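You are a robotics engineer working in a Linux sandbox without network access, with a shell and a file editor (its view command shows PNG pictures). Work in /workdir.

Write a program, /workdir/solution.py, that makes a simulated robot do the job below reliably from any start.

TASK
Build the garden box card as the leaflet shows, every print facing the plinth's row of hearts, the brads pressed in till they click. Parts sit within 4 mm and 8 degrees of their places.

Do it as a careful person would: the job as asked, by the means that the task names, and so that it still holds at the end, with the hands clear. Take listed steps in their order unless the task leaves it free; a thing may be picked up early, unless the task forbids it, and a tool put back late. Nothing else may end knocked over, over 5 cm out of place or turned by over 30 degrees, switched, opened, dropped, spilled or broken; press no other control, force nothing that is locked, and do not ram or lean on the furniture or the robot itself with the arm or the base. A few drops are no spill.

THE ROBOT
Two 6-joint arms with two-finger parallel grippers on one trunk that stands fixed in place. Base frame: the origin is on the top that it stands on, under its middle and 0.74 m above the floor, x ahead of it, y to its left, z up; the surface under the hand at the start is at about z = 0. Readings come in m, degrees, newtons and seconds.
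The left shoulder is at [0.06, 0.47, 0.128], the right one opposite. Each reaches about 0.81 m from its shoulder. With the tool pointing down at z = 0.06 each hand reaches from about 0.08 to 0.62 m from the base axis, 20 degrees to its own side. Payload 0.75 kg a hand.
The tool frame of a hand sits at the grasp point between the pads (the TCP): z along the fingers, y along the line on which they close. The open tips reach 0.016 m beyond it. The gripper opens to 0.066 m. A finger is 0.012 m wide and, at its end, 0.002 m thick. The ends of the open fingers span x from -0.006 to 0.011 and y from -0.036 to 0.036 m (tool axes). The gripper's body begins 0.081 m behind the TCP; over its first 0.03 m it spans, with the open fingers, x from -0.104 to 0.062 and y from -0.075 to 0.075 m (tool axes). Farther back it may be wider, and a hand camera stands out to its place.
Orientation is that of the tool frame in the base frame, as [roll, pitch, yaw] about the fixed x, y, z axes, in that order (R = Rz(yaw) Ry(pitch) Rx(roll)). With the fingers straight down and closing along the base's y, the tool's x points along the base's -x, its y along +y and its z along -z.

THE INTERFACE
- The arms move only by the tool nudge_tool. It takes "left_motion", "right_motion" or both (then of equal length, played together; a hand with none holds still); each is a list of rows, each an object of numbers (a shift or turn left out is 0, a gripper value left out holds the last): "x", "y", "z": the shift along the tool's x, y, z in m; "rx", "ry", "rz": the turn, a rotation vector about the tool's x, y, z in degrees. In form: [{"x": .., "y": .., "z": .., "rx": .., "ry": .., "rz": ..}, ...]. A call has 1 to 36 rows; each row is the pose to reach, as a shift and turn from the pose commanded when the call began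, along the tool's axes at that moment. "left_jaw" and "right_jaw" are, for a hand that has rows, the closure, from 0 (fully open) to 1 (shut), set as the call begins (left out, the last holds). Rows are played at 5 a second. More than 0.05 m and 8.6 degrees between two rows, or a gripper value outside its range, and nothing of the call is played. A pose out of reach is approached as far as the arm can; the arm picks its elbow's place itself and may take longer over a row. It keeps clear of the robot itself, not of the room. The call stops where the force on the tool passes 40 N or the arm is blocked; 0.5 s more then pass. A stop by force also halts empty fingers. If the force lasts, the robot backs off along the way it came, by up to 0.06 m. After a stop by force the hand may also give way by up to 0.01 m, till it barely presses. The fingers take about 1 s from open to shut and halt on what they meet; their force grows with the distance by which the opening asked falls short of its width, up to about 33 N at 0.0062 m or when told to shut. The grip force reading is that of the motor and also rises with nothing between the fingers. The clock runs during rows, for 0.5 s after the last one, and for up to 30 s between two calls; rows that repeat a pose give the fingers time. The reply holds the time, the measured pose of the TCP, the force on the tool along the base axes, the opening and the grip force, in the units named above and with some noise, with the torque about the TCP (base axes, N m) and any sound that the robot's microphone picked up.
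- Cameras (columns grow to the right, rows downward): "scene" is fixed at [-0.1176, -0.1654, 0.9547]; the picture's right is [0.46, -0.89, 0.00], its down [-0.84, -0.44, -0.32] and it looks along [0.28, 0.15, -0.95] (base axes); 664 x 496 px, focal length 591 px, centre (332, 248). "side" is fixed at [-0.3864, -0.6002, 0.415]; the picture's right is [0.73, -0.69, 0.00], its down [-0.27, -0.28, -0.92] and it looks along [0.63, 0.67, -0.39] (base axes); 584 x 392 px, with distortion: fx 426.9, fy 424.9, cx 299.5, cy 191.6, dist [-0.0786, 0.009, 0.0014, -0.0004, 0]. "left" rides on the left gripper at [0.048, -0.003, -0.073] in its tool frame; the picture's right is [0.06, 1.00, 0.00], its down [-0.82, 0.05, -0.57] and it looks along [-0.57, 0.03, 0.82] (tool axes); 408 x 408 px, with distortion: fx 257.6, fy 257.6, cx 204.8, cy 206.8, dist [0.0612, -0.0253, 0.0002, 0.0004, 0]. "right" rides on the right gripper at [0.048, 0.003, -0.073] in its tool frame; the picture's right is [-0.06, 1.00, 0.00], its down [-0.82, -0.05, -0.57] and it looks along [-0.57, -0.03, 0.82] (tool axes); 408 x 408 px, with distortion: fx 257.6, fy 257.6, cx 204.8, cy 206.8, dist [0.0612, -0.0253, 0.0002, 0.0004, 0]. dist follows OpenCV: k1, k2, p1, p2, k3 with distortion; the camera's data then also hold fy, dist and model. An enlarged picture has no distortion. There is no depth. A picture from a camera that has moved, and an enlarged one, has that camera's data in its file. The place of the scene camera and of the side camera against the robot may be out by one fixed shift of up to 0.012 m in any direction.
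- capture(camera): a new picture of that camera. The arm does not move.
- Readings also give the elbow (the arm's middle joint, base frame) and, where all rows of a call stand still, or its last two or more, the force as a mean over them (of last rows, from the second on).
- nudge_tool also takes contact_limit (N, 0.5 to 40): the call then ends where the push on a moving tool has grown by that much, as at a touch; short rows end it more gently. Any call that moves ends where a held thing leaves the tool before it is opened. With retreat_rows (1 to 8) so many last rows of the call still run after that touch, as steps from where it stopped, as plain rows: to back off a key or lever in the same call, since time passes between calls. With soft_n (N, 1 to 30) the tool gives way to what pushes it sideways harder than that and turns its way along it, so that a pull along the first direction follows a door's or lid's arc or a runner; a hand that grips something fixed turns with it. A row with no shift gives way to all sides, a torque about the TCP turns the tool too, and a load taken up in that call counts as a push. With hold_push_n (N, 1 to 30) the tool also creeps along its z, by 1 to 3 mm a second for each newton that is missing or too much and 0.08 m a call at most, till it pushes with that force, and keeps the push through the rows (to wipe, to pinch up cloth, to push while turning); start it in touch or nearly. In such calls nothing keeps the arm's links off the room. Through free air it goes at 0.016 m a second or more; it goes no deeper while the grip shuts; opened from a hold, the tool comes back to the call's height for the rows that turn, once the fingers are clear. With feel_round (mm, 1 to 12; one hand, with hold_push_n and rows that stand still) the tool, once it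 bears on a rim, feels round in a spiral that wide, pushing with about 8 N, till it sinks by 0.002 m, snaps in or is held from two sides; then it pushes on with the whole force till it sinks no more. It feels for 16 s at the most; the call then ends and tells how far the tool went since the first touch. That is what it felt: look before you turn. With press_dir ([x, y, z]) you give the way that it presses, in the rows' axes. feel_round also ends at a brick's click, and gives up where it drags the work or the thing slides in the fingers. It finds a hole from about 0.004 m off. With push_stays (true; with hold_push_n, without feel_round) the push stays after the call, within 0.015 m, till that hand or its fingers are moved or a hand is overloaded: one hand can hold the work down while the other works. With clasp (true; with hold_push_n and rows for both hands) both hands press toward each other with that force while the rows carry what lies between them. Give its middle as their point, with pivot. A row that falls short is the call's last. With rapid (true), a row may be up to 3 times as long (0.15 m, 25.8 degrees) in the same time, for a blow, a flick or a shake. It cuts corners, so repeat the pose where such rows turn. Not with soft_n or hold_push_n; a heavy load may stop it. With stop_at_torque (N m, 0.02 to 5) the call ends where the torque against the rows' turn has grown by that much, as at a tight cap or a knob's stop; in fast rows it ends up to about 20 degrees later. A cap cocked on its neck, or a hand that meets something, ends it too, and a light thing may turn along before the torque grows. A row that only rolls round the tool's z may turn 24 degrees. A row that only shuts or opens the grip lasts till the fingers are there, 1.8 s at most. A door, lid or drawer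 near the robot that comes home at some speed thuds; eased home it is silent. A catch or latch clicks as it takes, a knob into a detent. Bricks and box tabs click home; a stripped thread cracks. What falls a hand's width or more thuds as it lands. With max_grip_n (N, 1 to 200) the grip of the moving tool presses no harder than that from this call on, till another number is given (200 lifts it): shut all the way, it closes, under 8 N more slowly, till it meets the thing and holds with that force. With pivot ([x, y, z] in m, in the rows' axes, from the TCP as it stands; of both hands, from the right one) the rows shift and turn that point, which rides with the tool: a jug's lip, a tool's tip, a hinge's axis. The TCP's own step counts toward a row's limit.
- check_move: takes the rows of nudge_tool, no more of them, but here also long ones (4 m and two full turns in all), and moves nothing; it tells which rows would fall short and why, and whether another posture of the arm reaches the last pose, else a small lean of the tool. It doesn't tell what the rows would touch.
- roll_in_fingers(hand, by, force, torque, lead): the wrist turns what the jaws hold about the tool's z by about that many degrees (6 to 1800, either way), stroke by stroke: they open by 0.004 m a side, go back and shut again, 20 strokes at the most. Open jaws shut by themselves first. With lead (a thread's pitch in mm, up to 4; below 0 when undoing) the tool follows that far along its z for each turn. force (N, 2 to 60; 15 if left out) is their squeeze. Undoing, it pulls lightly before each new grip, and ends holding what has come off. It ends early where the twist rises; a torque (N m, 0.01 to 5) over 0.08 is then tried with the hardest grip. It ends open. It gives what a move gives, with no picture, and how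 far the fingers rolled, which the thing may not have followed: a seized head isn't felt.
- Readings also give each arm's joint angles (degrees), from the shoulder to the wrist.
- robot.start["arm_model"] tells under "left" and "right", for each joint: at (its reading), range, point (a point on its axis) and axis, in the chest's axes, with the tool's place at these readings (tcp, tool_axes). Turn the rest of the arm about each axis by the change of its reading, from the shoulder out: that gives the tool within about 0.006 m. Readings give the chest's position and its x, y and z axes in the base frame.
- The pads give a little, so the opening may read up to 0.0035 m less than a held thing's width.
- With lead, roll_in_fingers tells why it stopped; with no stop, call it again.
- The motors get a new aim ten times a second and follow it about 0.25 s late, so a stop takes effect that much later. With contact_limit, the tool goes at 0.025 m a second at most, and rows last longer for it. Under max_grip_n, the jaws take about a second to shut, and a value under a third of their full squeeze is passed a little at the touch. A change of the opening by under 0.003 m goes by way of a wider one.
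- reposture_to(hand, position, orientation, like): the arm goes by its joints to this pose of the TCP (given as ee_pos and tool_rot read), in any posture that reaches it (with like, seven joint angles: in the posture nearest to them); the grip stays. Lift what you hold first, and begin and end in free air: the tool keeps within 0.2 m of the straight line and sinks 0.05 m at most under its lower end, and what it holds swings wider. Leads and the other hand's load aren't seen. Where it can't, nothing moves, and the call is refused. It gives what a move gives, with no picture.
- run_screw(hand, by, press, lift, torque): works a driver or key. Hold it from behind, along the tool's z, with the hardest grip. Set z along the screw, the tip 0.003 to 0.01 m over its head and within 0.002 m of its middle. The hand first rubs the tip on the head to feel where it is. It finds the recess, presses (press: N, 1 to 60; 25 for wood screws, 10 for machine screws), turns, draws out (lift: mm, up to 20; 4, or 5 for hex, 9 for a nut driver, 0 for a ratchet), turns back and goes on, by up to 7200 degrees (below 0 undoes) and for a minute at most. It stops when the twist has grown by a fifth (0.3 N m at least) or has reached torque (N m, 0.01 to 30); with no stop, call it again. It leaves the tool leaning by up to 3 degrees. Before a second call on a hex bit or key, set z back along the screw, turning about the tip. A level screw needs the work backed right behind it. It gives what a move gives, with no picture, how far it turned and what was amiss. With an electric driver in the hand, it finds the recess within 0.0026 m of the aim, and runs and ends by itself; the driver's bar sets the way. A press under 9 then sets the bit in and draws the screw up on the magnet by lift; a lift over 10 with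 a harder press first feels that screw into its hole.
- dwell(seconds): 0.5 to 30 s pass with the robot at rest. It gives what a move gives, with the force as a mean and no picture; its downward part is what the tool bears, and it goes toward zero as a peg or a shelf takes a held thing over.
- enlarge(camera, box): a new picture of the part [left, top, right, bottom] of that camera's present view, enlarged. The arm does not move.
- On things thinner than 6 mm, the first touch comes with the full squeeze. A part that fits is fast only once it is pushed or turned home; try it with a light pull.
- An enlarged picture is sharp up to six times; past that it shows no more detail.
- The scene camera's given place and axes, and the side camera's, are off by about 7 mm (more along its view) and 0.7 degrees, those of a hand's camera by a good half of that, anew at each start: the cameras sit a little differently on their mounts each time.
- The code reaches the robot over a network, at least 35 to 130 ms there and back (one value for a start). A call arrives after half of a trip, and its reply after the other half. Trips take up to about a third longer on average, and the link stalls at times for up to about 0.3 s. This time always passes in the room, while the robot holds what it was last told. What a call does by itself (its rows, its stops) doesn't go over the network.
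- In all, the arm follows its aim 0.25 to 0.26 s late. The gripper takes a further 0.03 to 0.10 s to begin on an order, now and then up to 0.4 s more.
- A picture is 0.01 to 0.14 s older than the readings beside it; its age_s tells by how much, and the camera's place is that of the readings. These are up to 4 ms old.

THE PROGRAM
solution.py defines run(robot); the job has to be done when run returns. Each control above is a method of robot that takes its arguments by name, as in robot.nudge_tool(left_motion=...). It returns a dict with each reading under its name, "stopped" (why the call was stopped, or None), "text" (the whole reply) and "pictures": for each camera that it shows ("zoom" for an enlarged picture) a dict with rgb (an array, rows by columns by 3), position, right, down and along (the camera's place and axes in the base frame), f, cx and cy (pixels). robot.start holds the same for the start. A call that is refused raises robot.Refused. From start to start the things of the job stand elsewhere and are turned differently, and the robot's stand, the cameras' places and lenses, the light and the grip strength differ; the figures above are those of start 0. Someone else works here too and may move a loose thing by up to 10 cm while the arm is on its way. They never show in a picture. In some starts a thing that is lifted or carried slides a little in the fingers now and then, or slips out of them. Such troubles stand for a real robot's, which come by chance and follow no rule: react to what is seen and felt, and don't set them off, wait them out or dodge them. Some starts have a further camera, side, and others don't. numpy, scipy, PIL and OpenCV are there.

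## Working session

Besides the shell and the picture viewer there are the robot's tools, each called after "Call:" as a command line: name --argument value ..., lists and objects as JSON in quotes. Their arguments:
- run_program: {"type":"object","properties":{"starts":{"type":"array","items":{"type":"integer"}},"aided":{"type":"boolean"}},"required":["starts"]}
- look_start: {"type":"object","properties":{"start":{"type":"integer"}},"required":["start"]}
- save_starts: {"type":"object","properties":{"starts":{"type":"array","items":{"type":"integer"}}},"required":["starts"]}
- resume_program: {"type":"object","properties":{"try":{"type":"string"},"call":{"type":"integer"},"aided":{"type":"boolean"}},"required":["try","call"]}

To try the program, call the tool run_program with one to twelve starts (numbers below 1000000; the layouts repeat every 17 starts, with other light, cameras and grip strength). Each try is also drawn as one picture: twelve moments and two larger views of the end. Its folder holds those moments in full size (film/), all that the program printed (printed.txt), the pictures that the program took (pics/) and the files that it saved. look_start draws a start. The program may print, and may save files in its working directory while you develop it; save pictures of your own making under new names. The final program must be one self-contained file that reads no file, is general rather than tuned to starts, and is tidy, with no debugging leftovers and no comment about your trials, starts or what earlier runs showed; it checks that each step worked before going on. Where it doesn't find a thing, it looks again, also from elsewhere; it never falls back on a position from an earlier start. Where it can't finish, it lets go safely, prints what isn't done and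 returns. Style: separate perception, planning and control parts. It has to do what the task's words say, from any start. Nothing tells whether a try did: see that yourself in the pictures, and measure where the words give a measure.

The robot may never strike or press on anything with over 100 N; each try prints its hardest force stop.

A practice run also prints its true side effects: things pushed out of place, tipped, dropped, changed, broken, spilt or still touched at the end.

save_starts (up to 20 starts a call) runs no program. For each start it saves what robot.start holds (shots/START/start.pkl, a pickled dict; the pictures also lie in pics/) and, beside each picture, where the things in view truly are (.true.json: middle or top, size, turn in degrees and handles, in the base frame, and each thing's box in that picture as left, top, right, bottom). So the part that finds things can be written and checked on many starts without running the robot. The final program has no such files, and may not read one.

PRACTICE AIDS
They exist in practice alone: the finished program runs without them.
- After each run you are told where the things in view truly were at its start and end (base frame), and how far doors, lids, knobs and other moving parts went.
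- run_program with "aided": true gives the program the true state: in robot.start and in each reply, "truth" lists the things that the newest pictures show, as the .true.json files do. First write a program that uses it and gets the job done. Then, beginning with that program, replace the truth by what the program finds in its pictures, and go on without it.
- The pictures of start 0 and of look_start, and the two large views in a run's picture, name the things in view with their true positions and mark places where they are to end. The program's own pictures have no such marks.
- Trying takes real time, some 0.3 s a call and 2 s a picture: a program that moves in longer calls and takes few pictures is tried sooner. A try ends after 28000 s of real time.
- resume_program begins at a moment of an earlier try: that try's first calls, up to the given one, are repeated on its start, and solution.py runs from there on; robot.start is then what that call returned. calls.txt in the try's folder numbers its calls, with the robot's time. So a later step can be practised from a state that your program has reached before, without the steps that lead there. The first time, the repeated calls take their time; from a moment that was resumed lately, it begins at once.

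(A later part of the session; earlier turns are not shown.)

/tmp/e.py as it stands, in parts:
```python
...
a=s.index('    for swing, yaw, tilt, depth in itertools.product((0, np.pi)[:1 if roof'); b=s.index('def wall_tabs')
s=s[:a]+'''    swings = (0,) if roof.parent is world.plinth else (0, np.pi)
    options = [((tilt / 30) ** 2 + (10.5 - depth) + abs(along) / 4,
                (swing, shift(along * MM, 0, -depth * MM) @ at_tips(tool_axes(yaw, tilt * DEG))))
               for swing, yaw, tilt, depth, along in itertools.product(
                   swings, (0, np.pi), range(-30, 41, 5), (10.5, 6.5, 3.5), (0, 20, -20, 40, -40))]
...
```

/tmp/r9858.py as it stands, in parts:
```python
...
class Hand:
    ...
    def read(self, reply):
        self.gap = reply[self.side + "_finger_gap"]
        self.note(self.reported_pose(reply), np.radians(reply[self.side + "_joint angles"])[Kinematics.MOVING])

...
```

```bash
cd /workdir && cat build.py && awk 'length>120 {print FILENAME":"FNR": "length}' src/*.py | wc -l && cat src/c_perception.py
```

```text
import sys,re,glob
out=sys.argv[1];files=sorted(glob.glob('src/*.py'),key=lambda f:f.replace('_','0_',1) if f[5]=='_' else f)+sys.argv[2:]
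s='\n\n\n'.join(t for t in (open(f).read().strip('\n') for f in files) if t)+'\n'
open(out,'w').write(s)
20
# ======================================================================================
# Perception
# ======================================================================================


def spread(mm, degrees):
    """Standard deviations of a pose along and about its own axes."""
    return np.r_[np.broadcast_to(mm, 3) * MM, np.broadcast_to(degrees, 3) * DEG]


def in_plane(normal, mm, degrees):
    """The spread of a thing that can slide in a plane and turn in it; the normal is in its own axes."""
    return spread(mm * (1 - np.square(normal)), degrees * abs(normal))


class Belief:
    """The joint covariance of everything that is estimated; each frame owns six of its rows."""

    def __init__(self):
        self.frames = []
        self.covariance = np.zeros((0, 0))

    def enrol(self, frame, sigma):
        start = len(self.covariance)
        frame.rows = slice(start, start + 6)
        self.frames.append(frame)
        self.covariance = np.pad(self.covariance, (0, 6))
        self.loosen(frame, sigma)

    def loosen(self, frame, sigma, about=np.eye(4)):
        """Adds to a frame's spread, along and about the axes of the pose `about` in it."""
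        moves = adjoint(about) * sigma
        self.covariance[frame.rows, frame.rows] += moves @ moves.T

    def forget(self, frame, sigma, keep=0.0):
        self.covariance[frame.rows] *= keep
        self.covariance[:, frame.rows] *= keep
        self.loosen(frame, sigma * np.sqrt(1 - keep ** 2))

    def root(self):
        values, vectors = np.linalg.eigh(self.covariance)
        return (vectors * np.sqrt(np.maximum(values, 0)))[:, values > 1e-13]

    def snapshot(self):
        return self.covariance.copy(), [frame.value.copy() for frame in self.frames]

    def restore(self, snapshot):
        self.covariance = snapshot[0].copy()
        for frame, value in zip(self.frames, snapshot[1]):
            frame.value = value.copy()

    def correct(self, change):
        for frame in self.frames:
            frame.correct(change[frame.rows])


class Frame:
    """A rigid thing whose pose in its parent (or in the base frame) is estimated."""

    def __init__(self, belief, name, parent, pose, sigma, shape=None):
        self.belief, self.name, self.parent, self.value, self.shape = belief, name, parent, pose, shape
        belief.enrol(self, sigma)

    def attach(self, parent, pose, sigma):
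        self.parent, self.value = parent, pose
        self.belief.forget(self, sigma)

    def correct(self, change):
        if change.any():
            self.value = self.value @ twist_pose(change)

    def pose(self):
        return self.parent.pose() @ self.value if self.parent else self.value

    def sensitivity(self):
        """How the frame moves in the base frame (a twist about its origin) with each estimate."""
        result = self.parent.sensitivity() if self.parent else np.zeros((6, len(self.belief.covariance)))
        result[:, self.rows] = adjoint(self.pose())
        return result


class Joints:
    """The end of an arm's chain; what is estimated is the error of each joint reading."""

    def __init__(self, belief, kinematics):
        self.belief, self.kinematics = belief, kinematics
        self.value = np.zeros(6)
        self.reading = None
        belief.enrol(self, np.array([1.8, 1.2, 1.2, 3.0, 2.0, 3.0]) * DEG)

    def correct(self, change):
        self.value = self.value + change

    def pose(self):
        return self.kinematics.forward(self.reading + self.value)[0]

    def sensitivity(self):
        _, axes, points = self.kinematics.forward(self.reading + self.value)
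        result = np.zeros((6, len(self.belief.covariance)))
        result[:, self.rows] = np.c_[np.cross(points, axes), axes].T
        return result


class Picture:
    """An undistorted picture with the frame of the camera that took it."""

    LEVELS = (1.5, 3, 6)     # how many pixels an edge may be off in the maps of each level

    def __init__(self, data, camera):
        self.rgb, self.camera = data["rgb"], camera
        self.focal, self.centre = data["f"], np.array([data["cx"], data["cy"]]) - 0.5
        self.size = np.array(self.rgb.shape[1::-1])
        self.log = np.log(cv2.GaussianBlur(self.rgb.astype(np.float32), (0, 0), 0.8) + 14)

    def project(self, points, pose=None):
        local = apply(inv(self.camera.pose() if pose is None else pose), points)
        return local[..., :2] / np.maximum(local[..., 2:], 1e-3) * self.focal + self.centre

    def rays(self, pixels):
        directions = np.c_[(np.atleast_2d(pixels) - self.centre) / self.focal, np.ones(len(np.atleast_2d(pixels)))]
        return unit(directions @ self.camera.pose()[:3, :3].T)

    def on_level(self, pixels, height):
        eye, rays = self.camera.pose()[:3, 3], self.rays(pixels)
        return eye + rays * ((height - eye[2]) / np.minimum(rays[:, 2], -1e-3))[:, None]

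    def edge_maps(self, knee=0.04, weights=1):
        """Per level, at half size: 16 maps of edges by the direction in which they darken, 8 of any."""
        gx, gy = (cv2.Sobel(self.log, -1, i, 1 - i, scale=1 / 8) for i in (1, 0))
        maps, levels = [None] * 24, []
        for k in range(8):
            c, s = np.cos(k * np.pi / 8), np.sin(k * np.pi / 8)
            across = c * gx + s * gy
            strength = np.maximum(norm(across, axis=2) - 1.5 * norm(c * gy - s * gx, axis=2) - 0.006, 0)
            strength = (weights * strength / (strength + knee)).astype(np.float32)
            darkens = across.sum(2) < 0
            maps[k], maps[k + 8], maps[k + 16] = strength * darkens, strength * ~darkens, strength
        maps = [cv2.GaussianBlur(m, (0, 0), 0.8) for m in maps]
        for reach in self.LEVELS:
            disc = cv2.getStructuringElement(cv2.MORPH_ELLIPSE, (2 * int(reach) + 1,) * 2)
            level = np.array([cv2.GaussianBlur(cv2.dilate(m, disc), (0, 0), reach / 2)[::2, ::2] for m in maps])
            level[:, [0, -1]] = level[:, :, [0, -1]] = 0.1
            levels.append(level)
        return levels

    @cached_property
    def maps(self):
        return self.edge_maps()

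    def edges_across(self, pixels, normals, dark, reach):
        """Offsets and strengths of the colour steps on a short line across each expected edge."""
        offsets = np.arange(-reach, reach + 0.1, 0.5)
        line = pixels[:, None] + offsets[:, None] * normals[:, None]
        sideways = (normals[:, ::-1] * (1, -1))[:, None]
        profile = sum(cv2.remap(self.log, (line + k * sideways).astype(np.float32), None, cv2.INTER_LINEAR,
                                borderMode=cv2.BORDER_REPLICATE) for k in (-1.5, -0.5, 0.5, 1.5)) / 4
        slope = gaussian_filter1d(profile, 1.0, axis=1, order=1, mode="nearest") * 2
        strength = norm(slope, axis=2) * ~(dark[:, None] & (slope.sum(2) > 0))
        before, here, after = strength[:, :-2], strength[:, 1:-1], strength[:, 2:]
        peak = (here > before) & (here >= after) & (here > 0.018)
        places = offsets[1:-1] + 0.25 * (after - before) / np.maximum(2 * here - before - after, 1e-6) * peak
        return places, peak * here / (here + 0.04)


class Edges:
    """The edge points of some things that a picture should show, and how they move in it."""

    def __init__(self, picture, things, screens, hulls, border=3):
        camera, camera_motion = picture.camera.pose(), picture.camera.sensitivity()
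        eye = camera[:3, 3]
        parts = []
        for index, thing in enumerate(things):
            pose, rows = thing.pose(), thing.shape.rows
            points = apply(pose, rows[:, :3])
            tangents, across, face, side = (rows[:, k:k + 3] @ pose[:3, :3].T for k in (3, 6, 9, 12))
            sight = unit(eye - points)
            pixels = picture.project(points, camera)
            facing = np.c_[(face * sight).sum(1), (side * sight).sum(1)]
            seen = np.select([rows[:, 15] == Shape.SMOOTH, rows[:, 15] == Shape.PRINTED],
                             [facing.prod(1) < 0, facing[:, 0] > 0.35], facing.max(1) > 0.02) \
                & (abs((tangents * sight).sum(1)) < 0.97) & (-sight @ camera[:3, 2] > 0.2) \
                & ((pixels > border) & (pixels < picture.size - 1 - border)).all(1)
            for screen, screen_pose in screens:
                seen[seen] = ~self.behind(screen, screen_pose, eye, points[seen], screen is thing)
            for mask, distance in hulls:
                column, row = np.clip(pixels, 0, picture.size - 1).astype(int).T
                seen &= ~(mask[row, column] & (norm(eye - points, axis=1) > distance))
            points, pixels = points[seen], pixels[seen]
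            normals = unit(picture.project(points + 1e-4 * tangents[seen], camera) - pixels)[:, ::-1] * (1, -1)
            outward = picture.project(points + 1e-4 * across[seen], camera) - pixels
            normals[(normals * outward).sum(1) < 0] *= -1
            depth = (points - eye) @ camera[:3, 2]
            slopes = (picture.focal * camera[:3, :2].T - (pixels - picture.centre)[..., None] * camera[:3, 2]) \
                / depth[:, None, None]
            motion = np.concatenate([slopes, np.cross(points[:, None], slopes)], 2) \
                @ (thing.sensitivity() - camera_motion)
            parts.append((pixels, normals, rows[seen, 15] == Shape.DARK, motion, np.full(len(points), index)))
        self.pixels, self.normals, self.dark, self.motion, self.owner = (np.concatenate(p) for p in zip(*parts))

    @staticmethod
    def behind(screen, pose, eye, points, own):
        """Which points the flat outline of `screen` hides from the eye."""
        into = inv(pose)
        eye, points = apply(into, eye), apply(into, points)
        crossing = eye[2] * points[:, 2] < 0
        spots = eye[:2] + (points[:, :2] - eye[:2]) * (eye[2] / (eye[2] - points[:, 2] + 1e-12))[:, None]
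        outline = screen.shape.outline
        near = crossing & ((spots > outline.min(0) - 2 * MM) & (spots < outline.max(0) + 2 * MM)).all(1)
        near &= abs(points[:, 2]) > 2 * MM if own else abs(points[:, 2]) > 0.3 * MM
        contour = (outline / MM).astype(np.float32)
        near[near] = [cv2.pointPolygonTest(contour, (x, y), True) > -1.5 for x, y in spots[near] / MM]
        return near


class Matcher:
    """Updates the belief by laying the edge models of things on a picture."""

    def __init__(self, belief):
        self.belief = belief
        self.random = np.random.default_rng(0)

    def surroundings(self, picture, hands):
        screens = [(f, f.pose()) for f in self.belief.frames
                   if getattr(f, "shape", None) and f.shape.outline is not None]
        camera = picture.camera.pose()
        hulls = []
        for hand in hands:
            for corners in hand.hulls()[:2 if picture.camera is hand.camera else None]:
                corners = corners[(corners - camera[:3, 3]) @ camera[:3, 2] > 0.01]
                if len(corners) > 2:
                    mask = np.zeros(picture.size[::-1], np.uint8)
                    hull = cv2.convexHull(picture.project(corners, camera).astype(np.int32))
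                    cv2.polylines(cv2.fillConvexPoly(mask, hull, 1), [hull], True, 1, 8)
                    hulls.append((mask > 0, norm(corners - camera[:3, 3], axis=1).min()))
        return screens, hulls

    def scan(self, picture, edges, root, effort=1.0):
        """Tries many likely states and returns the one that puts most edges on edges, with its score."""
        pick = self.random.permutation(len(edges.pixels))[:220]
        motion = edges.motion[pick] @ root
        variances, modes = np.linalg.eigh(np.tensordot(motion, motion, ((0, 1), (0, 1))) / len(pick))
        sizes = np.sqrt(abs(variances[::-1][:7]))
        modes = modes.T[::-1][:max(1, (sizes > 0.7).sum())]
        sizes = sizes[:len(modes)]
        motion = (motion @ modes.T / 2).astype(np.float32)
        pixels = (edges.pixels[pick] / 2 + 0.5).astype(np.float32)
        bins = np.round(np.arctan2(*edges.normals[pick].T[::-1]) * 8 / np.pi).astype(int) % 16
        bins = np.where(edges.dark[pick], bins, 16 + bins % 8)

        def scores(states, level):
            maps = picture.maps[level]
            totals = []
            for chunk in np.array_split(states.astype(np.float32), len(states) // 2000 + 1):
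                u, v = (np.clip(pixels[:, k] + chunk @ motion[:, k].T, 0, maps.shape[2 - k] - 1).astype(np.int32)
                        for k in (0, 1))
                totals.append(maps[bins, v, u].mean(1))
            return np.concatenate(totals) - 0.006 * np.square(states).sum(1)

        count = int(effort * np.clip(12 * np.prod(np.maximum(sizes / 5, 1)), 600, 24000))
        states = self.random.normal(size=(count, len(modes))) * 1.25
        states[0] = 0
        for level, keep, step in ((2, 60, 5), (2, 40, 3), (1, 25, 2), (1, 12, 1.5), (0, 6, 1), (0, 3, 0.6)):
            best = states[np.argsort(-scores(states, level))[:keep]]
            jitter = self.random.normal(size=(keep, int(effort * 900 / keep), len(modes))) * np.minimum(step / sizes, 0.5)
            states = np.r_[best, (best[:, None] + jitter).reshape(-1, len(modes))]
        final = scores(states, 0)
        return modes.T @ states[final.argmax()], final.max()

    def match(self, picture, things, hands):
        """Fits the things; returns for each the number of points in view and the share that matched."""
        belief = self.belief
        start, root = belief.snapshot(), belief.root()
        state = np.zeros(root.shape[1])
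        screens, hulls = self.surroundings(picture, hands)
        for window in (None, None, 2.5, 1.5, 1.2):
            edges = Edges(picture, things, screens, hulls)
            if len(edges.pixels) < 12:
                belief.restore(start)
                return [(0, 0.0)] * len(things)
            if window is None:
                reach = 0.25 if state.any() else 1.0
                state = state + reach * self.scan(picture, edges, root * reach)[0]
            else:
                places, strengths = picture.edges_across(edges.pixels, edges.normals, edges.dark, 7)
                motion = (edges.normals[..., None] * edges.motion).sum(1) @ root
                base, each = motion @ state, np.arange(len(motion))
                for _ in range(5):
                    errors = places - (motion @ state - base)[:, None]
                    fitness = strengths * np.exp(-0.5 * np.square(errors / window))
                    choice = fitness.argmax(1)
                    weights = fitness[each, choice] / 1.2 ** 2
                    information = np.eye(len(state)) + motion.T @ (motion * weights[:, None])
                    state = np.linalg.solve(information, motion.T @ (weights * (places[each, choice] + base)))
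            belief.restore(start)
            belief.correct(root @ state)
            screens, hulls = self.surroundings(picture, hands)
        belief.covariance = root @ np.linalg.solve(information, root.T)
        hit = ((abs(errors) < 1.3) & (strengths > 0.4)).any(1)
        return [(int(own.sum()), float(hit[own].mean()) if own.any() else 0.0)
                for own in (edges.owner == index for index in range(len(things)))]

    def sweep(self, picture, board, things, hands, yaws):
        """Rates turned copies of a board's pose; returns the best poses, the best one first."""
        start, root = self.belief.snapshot(), self.belief.root()
        rated = []
        for yaw in yaws:
            board.value = board.value @ turn(z=yaw)
            edges = Edges(picture, things, *self.surroundings(picture, hands))
            if len(edges.pixels) >= 40:
                state, score = self.scan(picture, edges, root, 0.4)
                self.belief.correct(root @ state)
                rated.append((score, board.value))
            self.belief.restore(start)
        return [pose for _, pose in sorted(rated, key=lambda item: -item[0])]
```

```bash
cd /workdir && sed -n '1,83p;135,290p' src/b_models.py; cat src/d2_brads.py src/e_kin.py
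```

```text
# ======================================================================================
# Models of the things (sizes in millimetres)
# ======================================================================================

BOARD_TOP = 18 * MM      # height of the plinth and of both racks
TAB_DEPTH = 14 * MM
MAX_GAP = 66 * MM        # of the fingers
TIP = 17.4 * MM          # how far the shut fingertips reach beyond the grasp point


def rectangle(x, y, width, height):
    return np.array([(-1, -1), (1, -1), (1, 1), (-1, 1)]) * (width / 2, height / 2) + (x, y)


def oval(x, y, a, b=None, start=0, end=360):
    angles = np.linspace(start, end, max(9, int(a * abs(end - start) / 120))) * DEG
    return np.c_[x + a * np.cos(angles), y + (b or a) * np.sin(angles)]


def mirrored(right_half):
    half = np.array(right_half, float)
    return np.r_[half, half[::-1] * (-1, 1)]


def along_outline(outline, spacing):
    """Evenly spread points on a closed counter-clockwise outline, with their outward normals."""
    corners = np.r_[outline, outline[:1]]
    sides = np.diff(corners, axis=0)
    lengths = norm(sides, axis=1)
    ends = np.r_[0, np.cumsum(lengths)]
    count = max(4, int(round(ends[-1] / spacing)))
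    spots = (np.arange(count) + 0.5) * ends[-1] / count
    side = np.searchsorted(ends, spots) - 1
    tangents = unit(sides[side])
    return corners[side] + tangents * (spots - ends[side])[:, None], tangents[:, ::-1] * (1, -1)


class Shape:
    """The edges that a thing shows, and the flat outline in its x-y plane that hides other things.

    An edge point has the directions along and across the edge, the normals of the two faces that
    meet there, and a kind: the picture gets darker across a DARK edge, a SMOOTH one shows only where
    it is the thing's contour, and a PRINTED one only where its face is well turned to the camera.
    """

    PLAIN, DARK, SMOOTH, PRINTED = range(4)

    def __init__(self, outline=None, below=0.0, above=0.0):
        self.outline = None if outline is None else np.array(outline, float) * MM
        self.heights = np.array([-below, above]) * MM
        self.rows = np.zeros((0, 16))

    def add(self, points, along, across, face, side, kind=PLAIN):
        points = np.multiply(points, MM)
        columns = [np.broadcast_to(v, points.shape) for v in (points, along, across, face, side)]
        self.rows = np.r_[self.rows, np.c_[np.hstack(columns), np.full(len(points), kind)]]
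        return self

    def add_rim(self, outline, z, facing=1, spacing=3.0, hole=False, face_slope=0.0, side_slope=0.0, kind=PLAIN):
        points, normals = along_outline(outline, spacing)
        across = np.c_[normals, np.zeros(len(points))] * (-1 if hole else 1)
        return self.add(np.c_[points, np.full(len(points), z)], np.cross(UP, across), across,
                        UP * facing + face_slope * across, across + side_slope * UP * facing, self.DARK if hole else kind)

    def add_line(self, start, end, normal, spacing=3.0, kind=PLAIN):
        """A straight edge that is seen from the side of `normal`; across is to its left from there."""
        step = np.subtract(end, start)
        count = max(2, int(norm(step) / spacing))
        points = start + step * (np.arange(count)[:, None] + 0.5) / count
        return self.add(points, unit(step), unit(np.cross(normal, step)), normal, normal, kind)

    def top(self, x):
        points = along_outline(self.outline, 0.5 * MM)[0]
        return points[abs(points[:, 0] - x) < 1 * MM, 1].max()

    def bounds(self):
        return np.r_[self.outline.min(0), self.heights[0]], np.r_[self.outline.max(0), self.heights[1]]

    def corners(self):
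        return np.array(list(itertools.product(*np.transpose(self.bounds()))))


class Card(Shape):
def seat(x, y, yaw=0, height=0):
    """The pose of an upright card on a board."""
    return flat(x * MM, y * MM, height * MM, yaw * DEG) @ turn(x=90 * DEG)


# The leaflet's steps in their order. The hearts are on the plinth's -y side.
PLINTH_SEATS = {
    "sky": seat(0, 55),
    "tree": seat(-44, 33), "cloud": seat(0, 33), "sun": seat(44, 33),
    "hill": seat(0, 11),
    "pink flower": seat(-51, -11), "orange flower": seat(-17, -11),
    "butterfly": seat(17, -11), "red flower": seat(51, -11),
    "meadow": seat(0, -33),
    "banner": seat(0, -55),
    "left wall": seat(-74, 0, -90), "right wall": seat(74, 0, 90),
}
RACK_SEATS = {
    "left": {"banner": seat(0, -105, 0, 2), "meadow": seat(0, -63, 0, 2), "hill": seat(0, -21, 0, 2),
             "sky": seat(0, 21, 0, 2), "left wall": seat(0, 63, 0, 2), "right wall": seat(0, 105, 0, 2)},
    "right": {"red flower": seat(-78, 50, 0, 2), "butterfly": seat(-26, 50, 0, 2),
              "pink flower": seat(26, 50, 0, 2), "orange flower": seat(78, 50, 0, 2),
              "sun": seat(-70, 104, 0, 2), "tree": seat(0, 104, 0, 2), "cloud": seat(70, 104, 0, 2)},
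}
ROOF_ON_RACK = shift(0, -36 * MM, 13 * MM)
ROOF_ON_WALLS = shift(z=111 * MM)
WALLS = ("left wall", "right wall")
ROOF_SLOTS = np.array([(-74, 0, 0), (74, 0, 0)]) * MM
BRAD_HOLES = (-45 * MM, 0.0, 45 * MM)


def slot_outline(name, pose, margin):
    """The outline of a card's slot on its board, the given margin wider than the tab all round."""
    box = rectangle(0, 0, CARDS[name].tab + 2 * margin, 2 + 2 * margin)
    return box @ rotation((0, 0, heading(pose)))[:2, :2].T + pose[:2, 3] / MM


def board(width, depth, thickness=18, spacing=5):
    outline = rectangle(0, 0, width, depth)
    return Shape(outline, thickness).add_rim(outline, 0, spacing=spacing)


def plinth_shape(taken=()):
    shape = board(164, 136)
    for name, pose in PLINTH_SEATS.items():
        if name not in taken:
            shape.add_rim(slot_outline(name, pose, 1.3), 0, hole=True, side_slope=0.7)
            shape.add_rim(slot_outline(name, pose, 0.3), -1.5, hole=True, face_slope=1.5, spacing=4)
    return shape


def rack_shape(side, taken):
    shape = board(160, 256) if side == "left" else board(216, 264)
    for name, pose in RACK_SEATS[side].items():
        if name not in taken:
            shape.add_rim(slot_outline(name, pose, 0.5), 0, hole=True)
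    if side == "right":
        for x in (-60, 0, 60):
            shape.add_rim(rectangle(x, -105, 5, 5), 0, hole=True, spacing=2.5)
    return shape


def roof_shape():
    shape = board(168, 52, 3, 4)
    for x in (-74, 74):
        shape.add_rim(rectangle(x, 0, 4, 29.4), 0, hole=True, spacing=2.5)
    for x in BRAD_HOLES:
        shape.add_rim(rectangle(x / MM, 0, 4.4, 4.4), 0, hole=True, spacing=2.2)
    return shape


# Radius and height of a brad's rings, from the pin's tip to the top of the head.
BRAD_RINGS = np.array([(0, -8), (0.8, -8), (1.7, -4.5), (1.7, 0), (9, 0), (9, 7.5), (5.8, 10), (0, 10)])
PIN = 8 * MM


def brad_shape(count=60):
    """A brad; its origin is the middle of the head's underside, and the pin points along -z."""
    shape = Shape(oval(0, 0, 9), 8, 10)
    angles = np.arange(count) * 2 * np.pi / count
    outward, before, after = (np.c_[np.cos(angles + a), np.sin(angles + a), 0 * angles]
                              for a in np.array([0, -1, 1]) * np.pi / count)
    bands = np.diff(BRAD_RINGS, axis=0)
    for k, ((radius, z), (widening, rise)) in enumerate(zip(BRAD_RINGS, bands)):
        if radius > 2:
            below = bands[k - 1, 1] * outward - bands[k - 1, 0] * UP
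            shape.add(radius * outward + z * UP, np.cross(UP, outward), outward, unit(below),
                      unit(rise * outward - widening * UP), Shape.SMOOTH)
        for part in np.linspace(0, 1, int(rise / 0.55) + 1, endpoint=False)[1:6 if z < 0 else None]:
            shape.add((radius + part * widening) * outward + (z + part * rise) * UP, unit(widening * outward + rise * UP),
                      outward, unit(rise * before - widening * UP), unit(rise * after - widening * UP), Shape.SMOOTH)
    return shape


def brad_at_rest(x, y, level, tilt, azimuth):
    """A brad on a level top, its head tipped by `tilt` toward `azimuth` and centred over x, y."""
    axes = turn(z=azimuth) @ turn(y=tilt)
    depth = (BRAD_RINGS[:, 0] * abs(np.sin(tilt)) - BRAD_RINGS[:, 1] * np.cos(tilt)).max() * MM
    return shift(*(np.array([x, y]) - 4.5 * MM * axes[:2, 2]), level + depth) @ axes


# A brad rests balanced on its pin, leaning on pin and rim, on the side of its head, or pin up.
UPRIGHT, LEANING, LYING, UPTURNED = np.radians([0, 44, 90, 180])


def leaflet_shape():
    return board(420, 298, 4, 5)


def finger_section(gap, back):
    """A finger `back` mm behind its tip: its two limits in the tool's x, and its inner and outer y."""
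    half, widening = gap / MM / 2, np.minimum(back, 62)
    flare = 0.0022 * widening ** 2
    return (8.1 + 0.18 * widening + flare, -1.8 - 0.28 * widening - flare,
            half + 0.073 * back, half + np.minimum(1.2 + 0.425 * back + 0.002 * back ** 2, 27))


def finger_corners(gap, sign, back):
    near, far, inner, outer = finger_section(gap, back)
    return np.array([(x, sign * y, TIP / MM - back)
                     for x, y in ((near, outer), (near, inner), (far, inner), (far, outer))])


def fingertips_shape(gap):
    """The outlines of the open fingertips as the hand's own camera sees them."""
    shape = Shape()
    for sign in (1, -1):
        half, z = gap / MM / 2, TIP / MM
        corners = [(12.65, sign * (half + 10.5), z - 22), (8.1, sign * (half + 1.16), z), None,
                   (8.1, sign * half, z), (-1.83, sign * half, z), (-8.63, sign * (half + 1.6), z - 22)]
        for a, b in zip(corners, corners[1:]):
            if a and b:
                shape.add_line(*((a, b) if sign > 0 else (b, a)), unit(np.array([0.5, 0, -1])), 1.5, Shape.DARK)
    return shape


def block(xs, ys, zs):
    return np.array(list(itertools.product(xs, ys, zs)), float)


def hand_hulls(gap):
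    """Convex pieces of a hand in its tool frame: two fingers, rail, camera, bracket and wrist."""
    fingers = [np.vstack([finger_corners(gap, sign, back) for back in (0, 50, 62, 86)]) for sign in (1, -1)]
    bracket = np.array([(x, y, z) for x, z in ((-30, -108), (-30, -130), (-75, -133), (-110, -112), (-100, -84))
                        for y in (-24, 24)], float)
    pieces = fingers + [block((-30, 24), (-77, 77), (-67, -92)), block((22, 64), (-10, 10), (-68, -90)), bracket,
                        block((-36, 24), (-32, 32), (-92, -200))]
    return [piece * MM for piece in pieces]




def hand_slices(gap):
    """The same with each finger in short pieces, so that their boxes fit it closely."""
    cuts = (0, 12, 26, 42, 62, 86)
    return [np.r_[finger_corners(gap, sign, a), finger_corners(gap, sign, b)] * MM
            for sign in (1, -1) for a, b in zip(cuts, cuts[1:])] + hand_hulls(gap)[2:]
def pink_blobs(picture):
    """The patches of a picture that have the colour of a brad's head, as convex masks with their middles."""
    reddish, bluish = (picture.log[..., k] - picture.log[..., 1] for k in (0, 2))
    pink = ((reddish + bluish > 0.3) & (bluish > -0.08)).astype(np.uint8)
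    labels = cv2.connectedComponents(cv2.morphologyEx(pink, cv2.MORPH_OPEN, np.ones((3, 3), np.uint8)))[1]
    blobs = []
    for label in np.flatnonzero(np.bincount(labels.ravel()) > 25)[1:]:
        patch = labels == label
        if 0.2 < np.median(reddish[patch]) < 0.74 and 0.05 < np.median(bluish[patch]) < 0.33:
            mask = filled(np.argwhere(patch)[:, ::-1], patch.shape)
            blobs.append((mask, np.argwhere(mask).mean(0)[::-1]))
    return blobs


def filled(pixels, size):
    hull = cv2.convexHull(np.round(pixels * 8).astype(np.int32))
    return cv2.fillConvexPoly(np.zeros(size, np.uint8), hull, 1, shift=3) > 0


def brad_spots(world, picture):
    """The places in a picture where something of a brad's colour and size lies loose, the likeliest first."""
    eye, spots = picture.camera.pose()[:3, 3], []
    screens = [(thing, thing.pose()) for thing in (world.leaflet, *world.cards.values())]
    taken = [brad.pose()[:3, 3] for brad in world.brads if brad.parent]
    for mask, middle in pink_blobs(picture):
        place = picture.on_level(middle, BOARD_TOP + 9 * MM)[0]
        place = picture.on_level(middle, world.level_at(place) + 11 * MM)[0]
        size = 2 * np.sqrt(mask.sum() / np.pi) * norm(place - eye) / picture.focal
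        known = any(Edges.behind(thing, pose, eye, place[None], False)[0] for thing, pose in screens) \
            or any(norm(np.cross(unit(place - eye), other - eye)) < 15 * MM for other in taken)
        if 11 * MM < size < 34 * MM and -0.1 < place[0] < 0.5 and abs(place[1]) < 0.47 and not known:
            spots.append((abs(size - 19 * MM), place))
    return [place for _, place in sorted(spots, key=lambda spot: spot[0])]


class BradSighting:
    """A brad in one close picture, with how well each way of resting explains its colours."""

    ATTITUDES = [(UPRIGHT, 0), (UPTURNED, 0)] + [(tilt, azimuth * DEG) for tilt in (LEANING, LYING)
                                                 for azimuth in range(0, 360, 10)]
    PIN_POINTS, HEAD_POINTS = (np.array([(radius * np.cos(angle), radius * np.sin(angle), z) for radius, z in rings
                                         for angle in np.arange(32) * np.pi / 16]) * MM
                               for rings in (BRAD_RINGS[1:4], BRAD_RINGS[4:7]))

    def __init__(self, picture, mask, middle, level):
        self.picture, self.pink, self.middle, self.level = picture, mask, middle, level
        self.brass = picture.log[..., 0] - picture.log[..., 2]
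        self.poses = [self.placed(*attitude) for attitude in self.ATTITUDES]
        self.scores = np.array([self.score(pose) for pose in self.poses])

    def placed(self, tilt, azimuth):
        """The brad at rest in this attitude, with the middle of its head's outline on that of the patch."""
        height, aim = apply(brad_at_rest(0, 0, self.level, tilt, azimuth), 4.5 * MM * UP)[2], self.middle
        for _ in range(2):
            pose = brad_at_rest(*self.picture.on_level(aim, height)[0, :2], self.level, tilt, azimuth)
            moments = cv2.moments(cv2.convexHull(self.picture.project(apply(pose, self.HEAD_POINTS)).astype(np.float32)))
            aim = aim + self.middle - np.array([moments["m10"], moments["m01"]]) / moments["m00"]
        return pose

    def score(self, pose):
        head, pin = (filled(self.picture.project(apply(pose, points * 0.975)), self.pink.shape)
                     for points in (self.HEAD_POINTS, self.PIN_POINTS))
        overlap = (head & self.pink).sum() / max((head | self.pink).sum(), 1)
        if apply(inv(pose), self.picture.camera.pose()[:3, 3])[2] > 0:
            pin &= ~head
        if pin.sum() < 0.01 * head.sum():
            return overlap
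        around = (cv2.dilate(pin.astype(np.uint8), np.ones((11, 11), np.uint8)) > 0) & ~pin
        yellower = np.median(self.brass[pin]) - np.median(self.brass[around])
        return overlap + pin.sum() / head.sum() * np.clip(yellower / 0.2 - 1, -1, 1)


def sight_brad(world, picture, spot):
    """The sighting of the pink thing nearest to a spot, if it has the shape of a brad."""
    blobs = [(norm(picture.on_level(middle, spot[2])[0] - spot), mask, middle) for mask, middle in pink_blobs(picture)
             if mask.sum() > 600]
    if blobs:
        distance, mask, middle = min(blobs, key=lambda blob: blob[0])
        sighting = BradSighting(picture, mask, middle, world.level_at(picture.on_level(middle, spot[2])[0]))
        if distance < 0.03 and sighting.scores.max() > 0.8:
            return sighting
    return None
# ======================================================================================
# Planning
# ======================================================================================

WORK_PLACE = flat(0.185, 0.06, BOARD_TOP, -90 * DEG)      # where both arms reach every slot of the plinth
WORK_RADIUS = 0.135                                       # nearer to it, the built card bars the way to a brad


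class Kinematics:
    """One arm: base turn, shoulder, elbow and a wrist of three joints."""

    MOVING = [0, 1, 3, 4, 5, 6]      # of the seven joints in the readings

    def __init__(self, start, side):
        model = start["arm_model"][side]
        chest = np.array(start["chest position"]) * UP
        self.home = np.radians(model["at"])[self.MOVING]
        self.limits = np.radians(model["range"])[self.MOVING]
        self.points = np.array(model["point"])[self.MOVING] + chest
        self.axes = unit(np.array(model["axis"])[self.MOVING])
        self.tool = rigid(Rotation.from_matrix(np.transpose(model["tool_axes"])).as_matrix(), model["tcp"] + chest)

    def forward(self, angles):
        """The tool's pose, and the direction of each joint's axis with a point on it."""
        pose, axes, points = np.eye(4), np.empty((6, 3)), np.empty((6, 3))
        for k, (axis, point, angle) in enumerate(zip(self.axes, self.points, angles - self.home)):
            axes[k], points[k] = pose[:3, :3] @ axis, pose[:3, :3] @ point + pose[:3, 3]
            swing = rotation(axis * angle)
            pose = pose @ rigid(swing, point - swing @ point)
        return pose @ self.tool, axes, points

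    def refine(self, goal, angles, trust=1e-3):
        """One least-squares step toward the goal; `trust` weighs staying at the given angles."""
        pose, axes, points = self.forward(angles)
        slopes = np.c_[8 * np.cross(axes, pose[:3, 3] - points), axes].T
        error = np.r_[8 * (goal[:3, 3] - pose[:3, 3]), rotation_vector(goal[:3, :3] @ pose[:3, :3].T)]
        return angles + np.linalg.solve(slopes.T @ slopes + trust ** 2 * np.eye(6), slopes.T @ error)

    def inverse(self, goal, near):
        """Joint angles for a tool pose, elbow up and with the wrist flipped as in `near`."""
        axes, (shoulder, elbow, wrist) = self.axes, self.points[[1, 2, 4]]
        motion = goal @ inv(self.tool)
        target, upper, fore = apply(motion, wrist) - shoulder, elbow - shoulder, wrist - elbow
        cosine = (target @ target - upper @ upper - fore @ fore) / (2 * norm(upper) * norm(fore))
        if abs(cosine) > 0.97:
            raise Unreachable("out of reach")
        change = np.zeros(6)
        change[0] = angle_about(axes[0], wrist - shoulder, target)
        change[2] = np.arccos(cosine) - angle_about(axes[2], upper, fore)
        swing = rotation(axes[0] * change[0])
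        change[1] = angle_about(axes[1], upper + rotation(axes[2] * change[2]) @ fore, swing.T @ target)
        rest = (swing @ rotation(axes[1] * (change[1] + change[2]))).T @ motion[:3, :3]
        pointing, options = rest @ axes[5], []
        for flip in (1, -1):
            change[4] = flip * np.arccos(np.clip(axes[3] @ pointing, -1, 1)) - angle_about(axes[4], axes[3], axes[5])
            pitch = rotation(axes[4] * change[4])
            change[3] = angle_about(axes[3], pitch @ axes[5], pointing)
            change[5] = angle_about(axes[5], axes[4], (rotation(axes[3] * change[3]) @ pitch).T @ rest @ axes[4])
            options.append(wrap(self.home + change))
        return self.refine(goal, min(options, key=lambda angles: abs(angles[3] - near[3])))
```

```bash
cd /workdir && awk 'length>120 {print FILENAME":"FNR": "$0}' src/*.py | sed 's/^src\///'; python3 -c "import pyflakes" 2>&1; python3 build.py /tmp/final.py && python3 - <<'EOF'
import ast,re,collections
s=open('/tmp/final.py').read(); t=ast.parse(s)
names=[n.name for n in ast.walk(t) if isinstance(n,(ast.FunctionDef,ast.ClassDef))]+[x.id for n in ast.walk(t) if isinstance(n,ast.Assign) for y in n.targets for x in ast.walk(y) if isinstance(x,ast.Name)]+[x.attr for n in ast.walk(t) if isinstance(n,ast.Assign) for y in n.targets for x in ast.walk(y) if isinstance(x,ast.Attribute)]
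print('unused:',[n for n in set(names) if len(re.findall(r'\b'+n+r'\b',s))<2])
for f in ast.walk(t):
    if isinstance(f,ast.FunctionDef):
        st={x.id for x in ast.walk(f) if isinstance(x,ast.Name) and isinstance(x.ctx,ast.Store)}|{a.arg for a in f.args.args}; ld={x.id for x in ast.walk(f) if isinstance(x,ast.Name) and isinstance(x.ctx,ast.Load)}
        if st-ld-{'_','self'}: print(f.name,st-ld-{'_','self'})
print(len(s.split('\n')))
EOF
```

```text
b_models.py:63:                         UP * facing + face_slope * across, across + side_slope * UP * facing, self.DARK if hole else kind)
b_models.py:223:             shape.add((radius + part * widening) * outward + (z + part * rise) * UP, unit(widening * outward + rise * UP),
c_perception.py:264:             jitter = self.random.normal(size=(keep, int(effort * 900 / keep), len(modes))) * np.minimum(step / sizes, 0.5)
d2_brads.py:56:             moments = cv2.moments(cv2.convexHull(self.picture.project(apply(pose, self.HEAD_POINTS)).astype(np.float32)))
d3_fallen.py:61:             twists = self.random.normal(size=(30000, 6)) * spread(step, 2 * step) * self.random.uniform(0, 1.5, (30000, 1))
d_world.py:192:                 home, axis, sigma = (ROOF_ON_WALLS, 0, 4 * MM) if thing is self.roof else (PLINTH_SEATS[thing.name], 3, 2 * DEG)
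f3_brads.py:5:     goals = [goal, raised(goal, 0.04)] + [raised(goal, 0.02) @ shift(x=6 * MM * k) @ turn(y=4.5 * DEG * k) for k in (1, -1)]
f3_brads.py:142:             if np.ptp(levels) < 2 * MM and norm(place[:2] - WORK_PLACE[:2, 3]) > WORK_RADIUS + 0.02 and not props.all() \
f4_rescue.py:86:         self.taking_hand = np.vstack([hull_points(piece, 6 * MM) for piece in hand_hulls(Pinch._field_defaults["opening"])])
f_plan.py:60:                 boxes.append((other_pose @ thing.value if thing.parent is other.tool else thing.pose(), *shape.bounds()))
f_plan.py:146:         steps = [(0, 0, z) for z in (0.04, 0.09, 0.14, 0.19)] + [(0, y, 0.04) for y in (-0.06, 0.06)] + [(0.04, 0, 0.16)]
f_plan.py:234:         for swings, steps_back in (((0, -15, 15, -30, 30), (0, -35, 45)), ((0, -25, 25, -50, 50, -75, 75), (0, 45, 90))):
g_control.py:100:         if gap is None or min(map(Obstacles(self.world, self.hand, widest).clearance, (self.hand.angles, angles))) > 8 * MM:
h_job.py:231:     SEARCH = np.array([(0, 0), (0, 0), (0, 0.7), (0, -0.7), (0.8, 0), (-0.8, 0), (0, 0), (0, 1.4), (0, -1.4), (0, 0)]) * MM
h_job.py:363:                 return start @ shift(0, sign * gap / 2, TIP - first * MM) @ turn(x=sign * (second - first) * MM / opening) \
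h_job.py:434:         return self.world.plinth.pose() @ over_seat(plan.seat @ shift(along, 0, across), height, plan.lean) @ inv(card.value)
h_job.py:463:         watch = Watch(self.lookout, arm, card, [self.card_goal(card, 0), arm.plan.clear_above(entry, arm.hand.gap, 0.02)],
h_job.py:476:         world.attach(card, plinth, PLINTH_SEATS[card.name] @ shift(y=drop), World.STANDING + spread((0, drop / MM, 0), (0, 0, 1)))
h_job.py:505:         return Watch(self.lookout, arm, self.world.roof, [home @ grip, raised(home @ grip, 0.04)], home[:3, 3] - 0.02 * UP,
h_job.py:533:         arm.settle(raised(home, 1.5 * MM) @ inv(roof.value), (0.5, 1.0, 1.2), apply(roof.value, ROOF_SLOTS), home[:3, :3])
Traceback (most recent call last):
  File "<string>", line 1, in <module>
    import pyflakes
ModuleNotFoundError: No module named 'pyflakes'
unused: ['run']
resting_place {'part'}
2779
```

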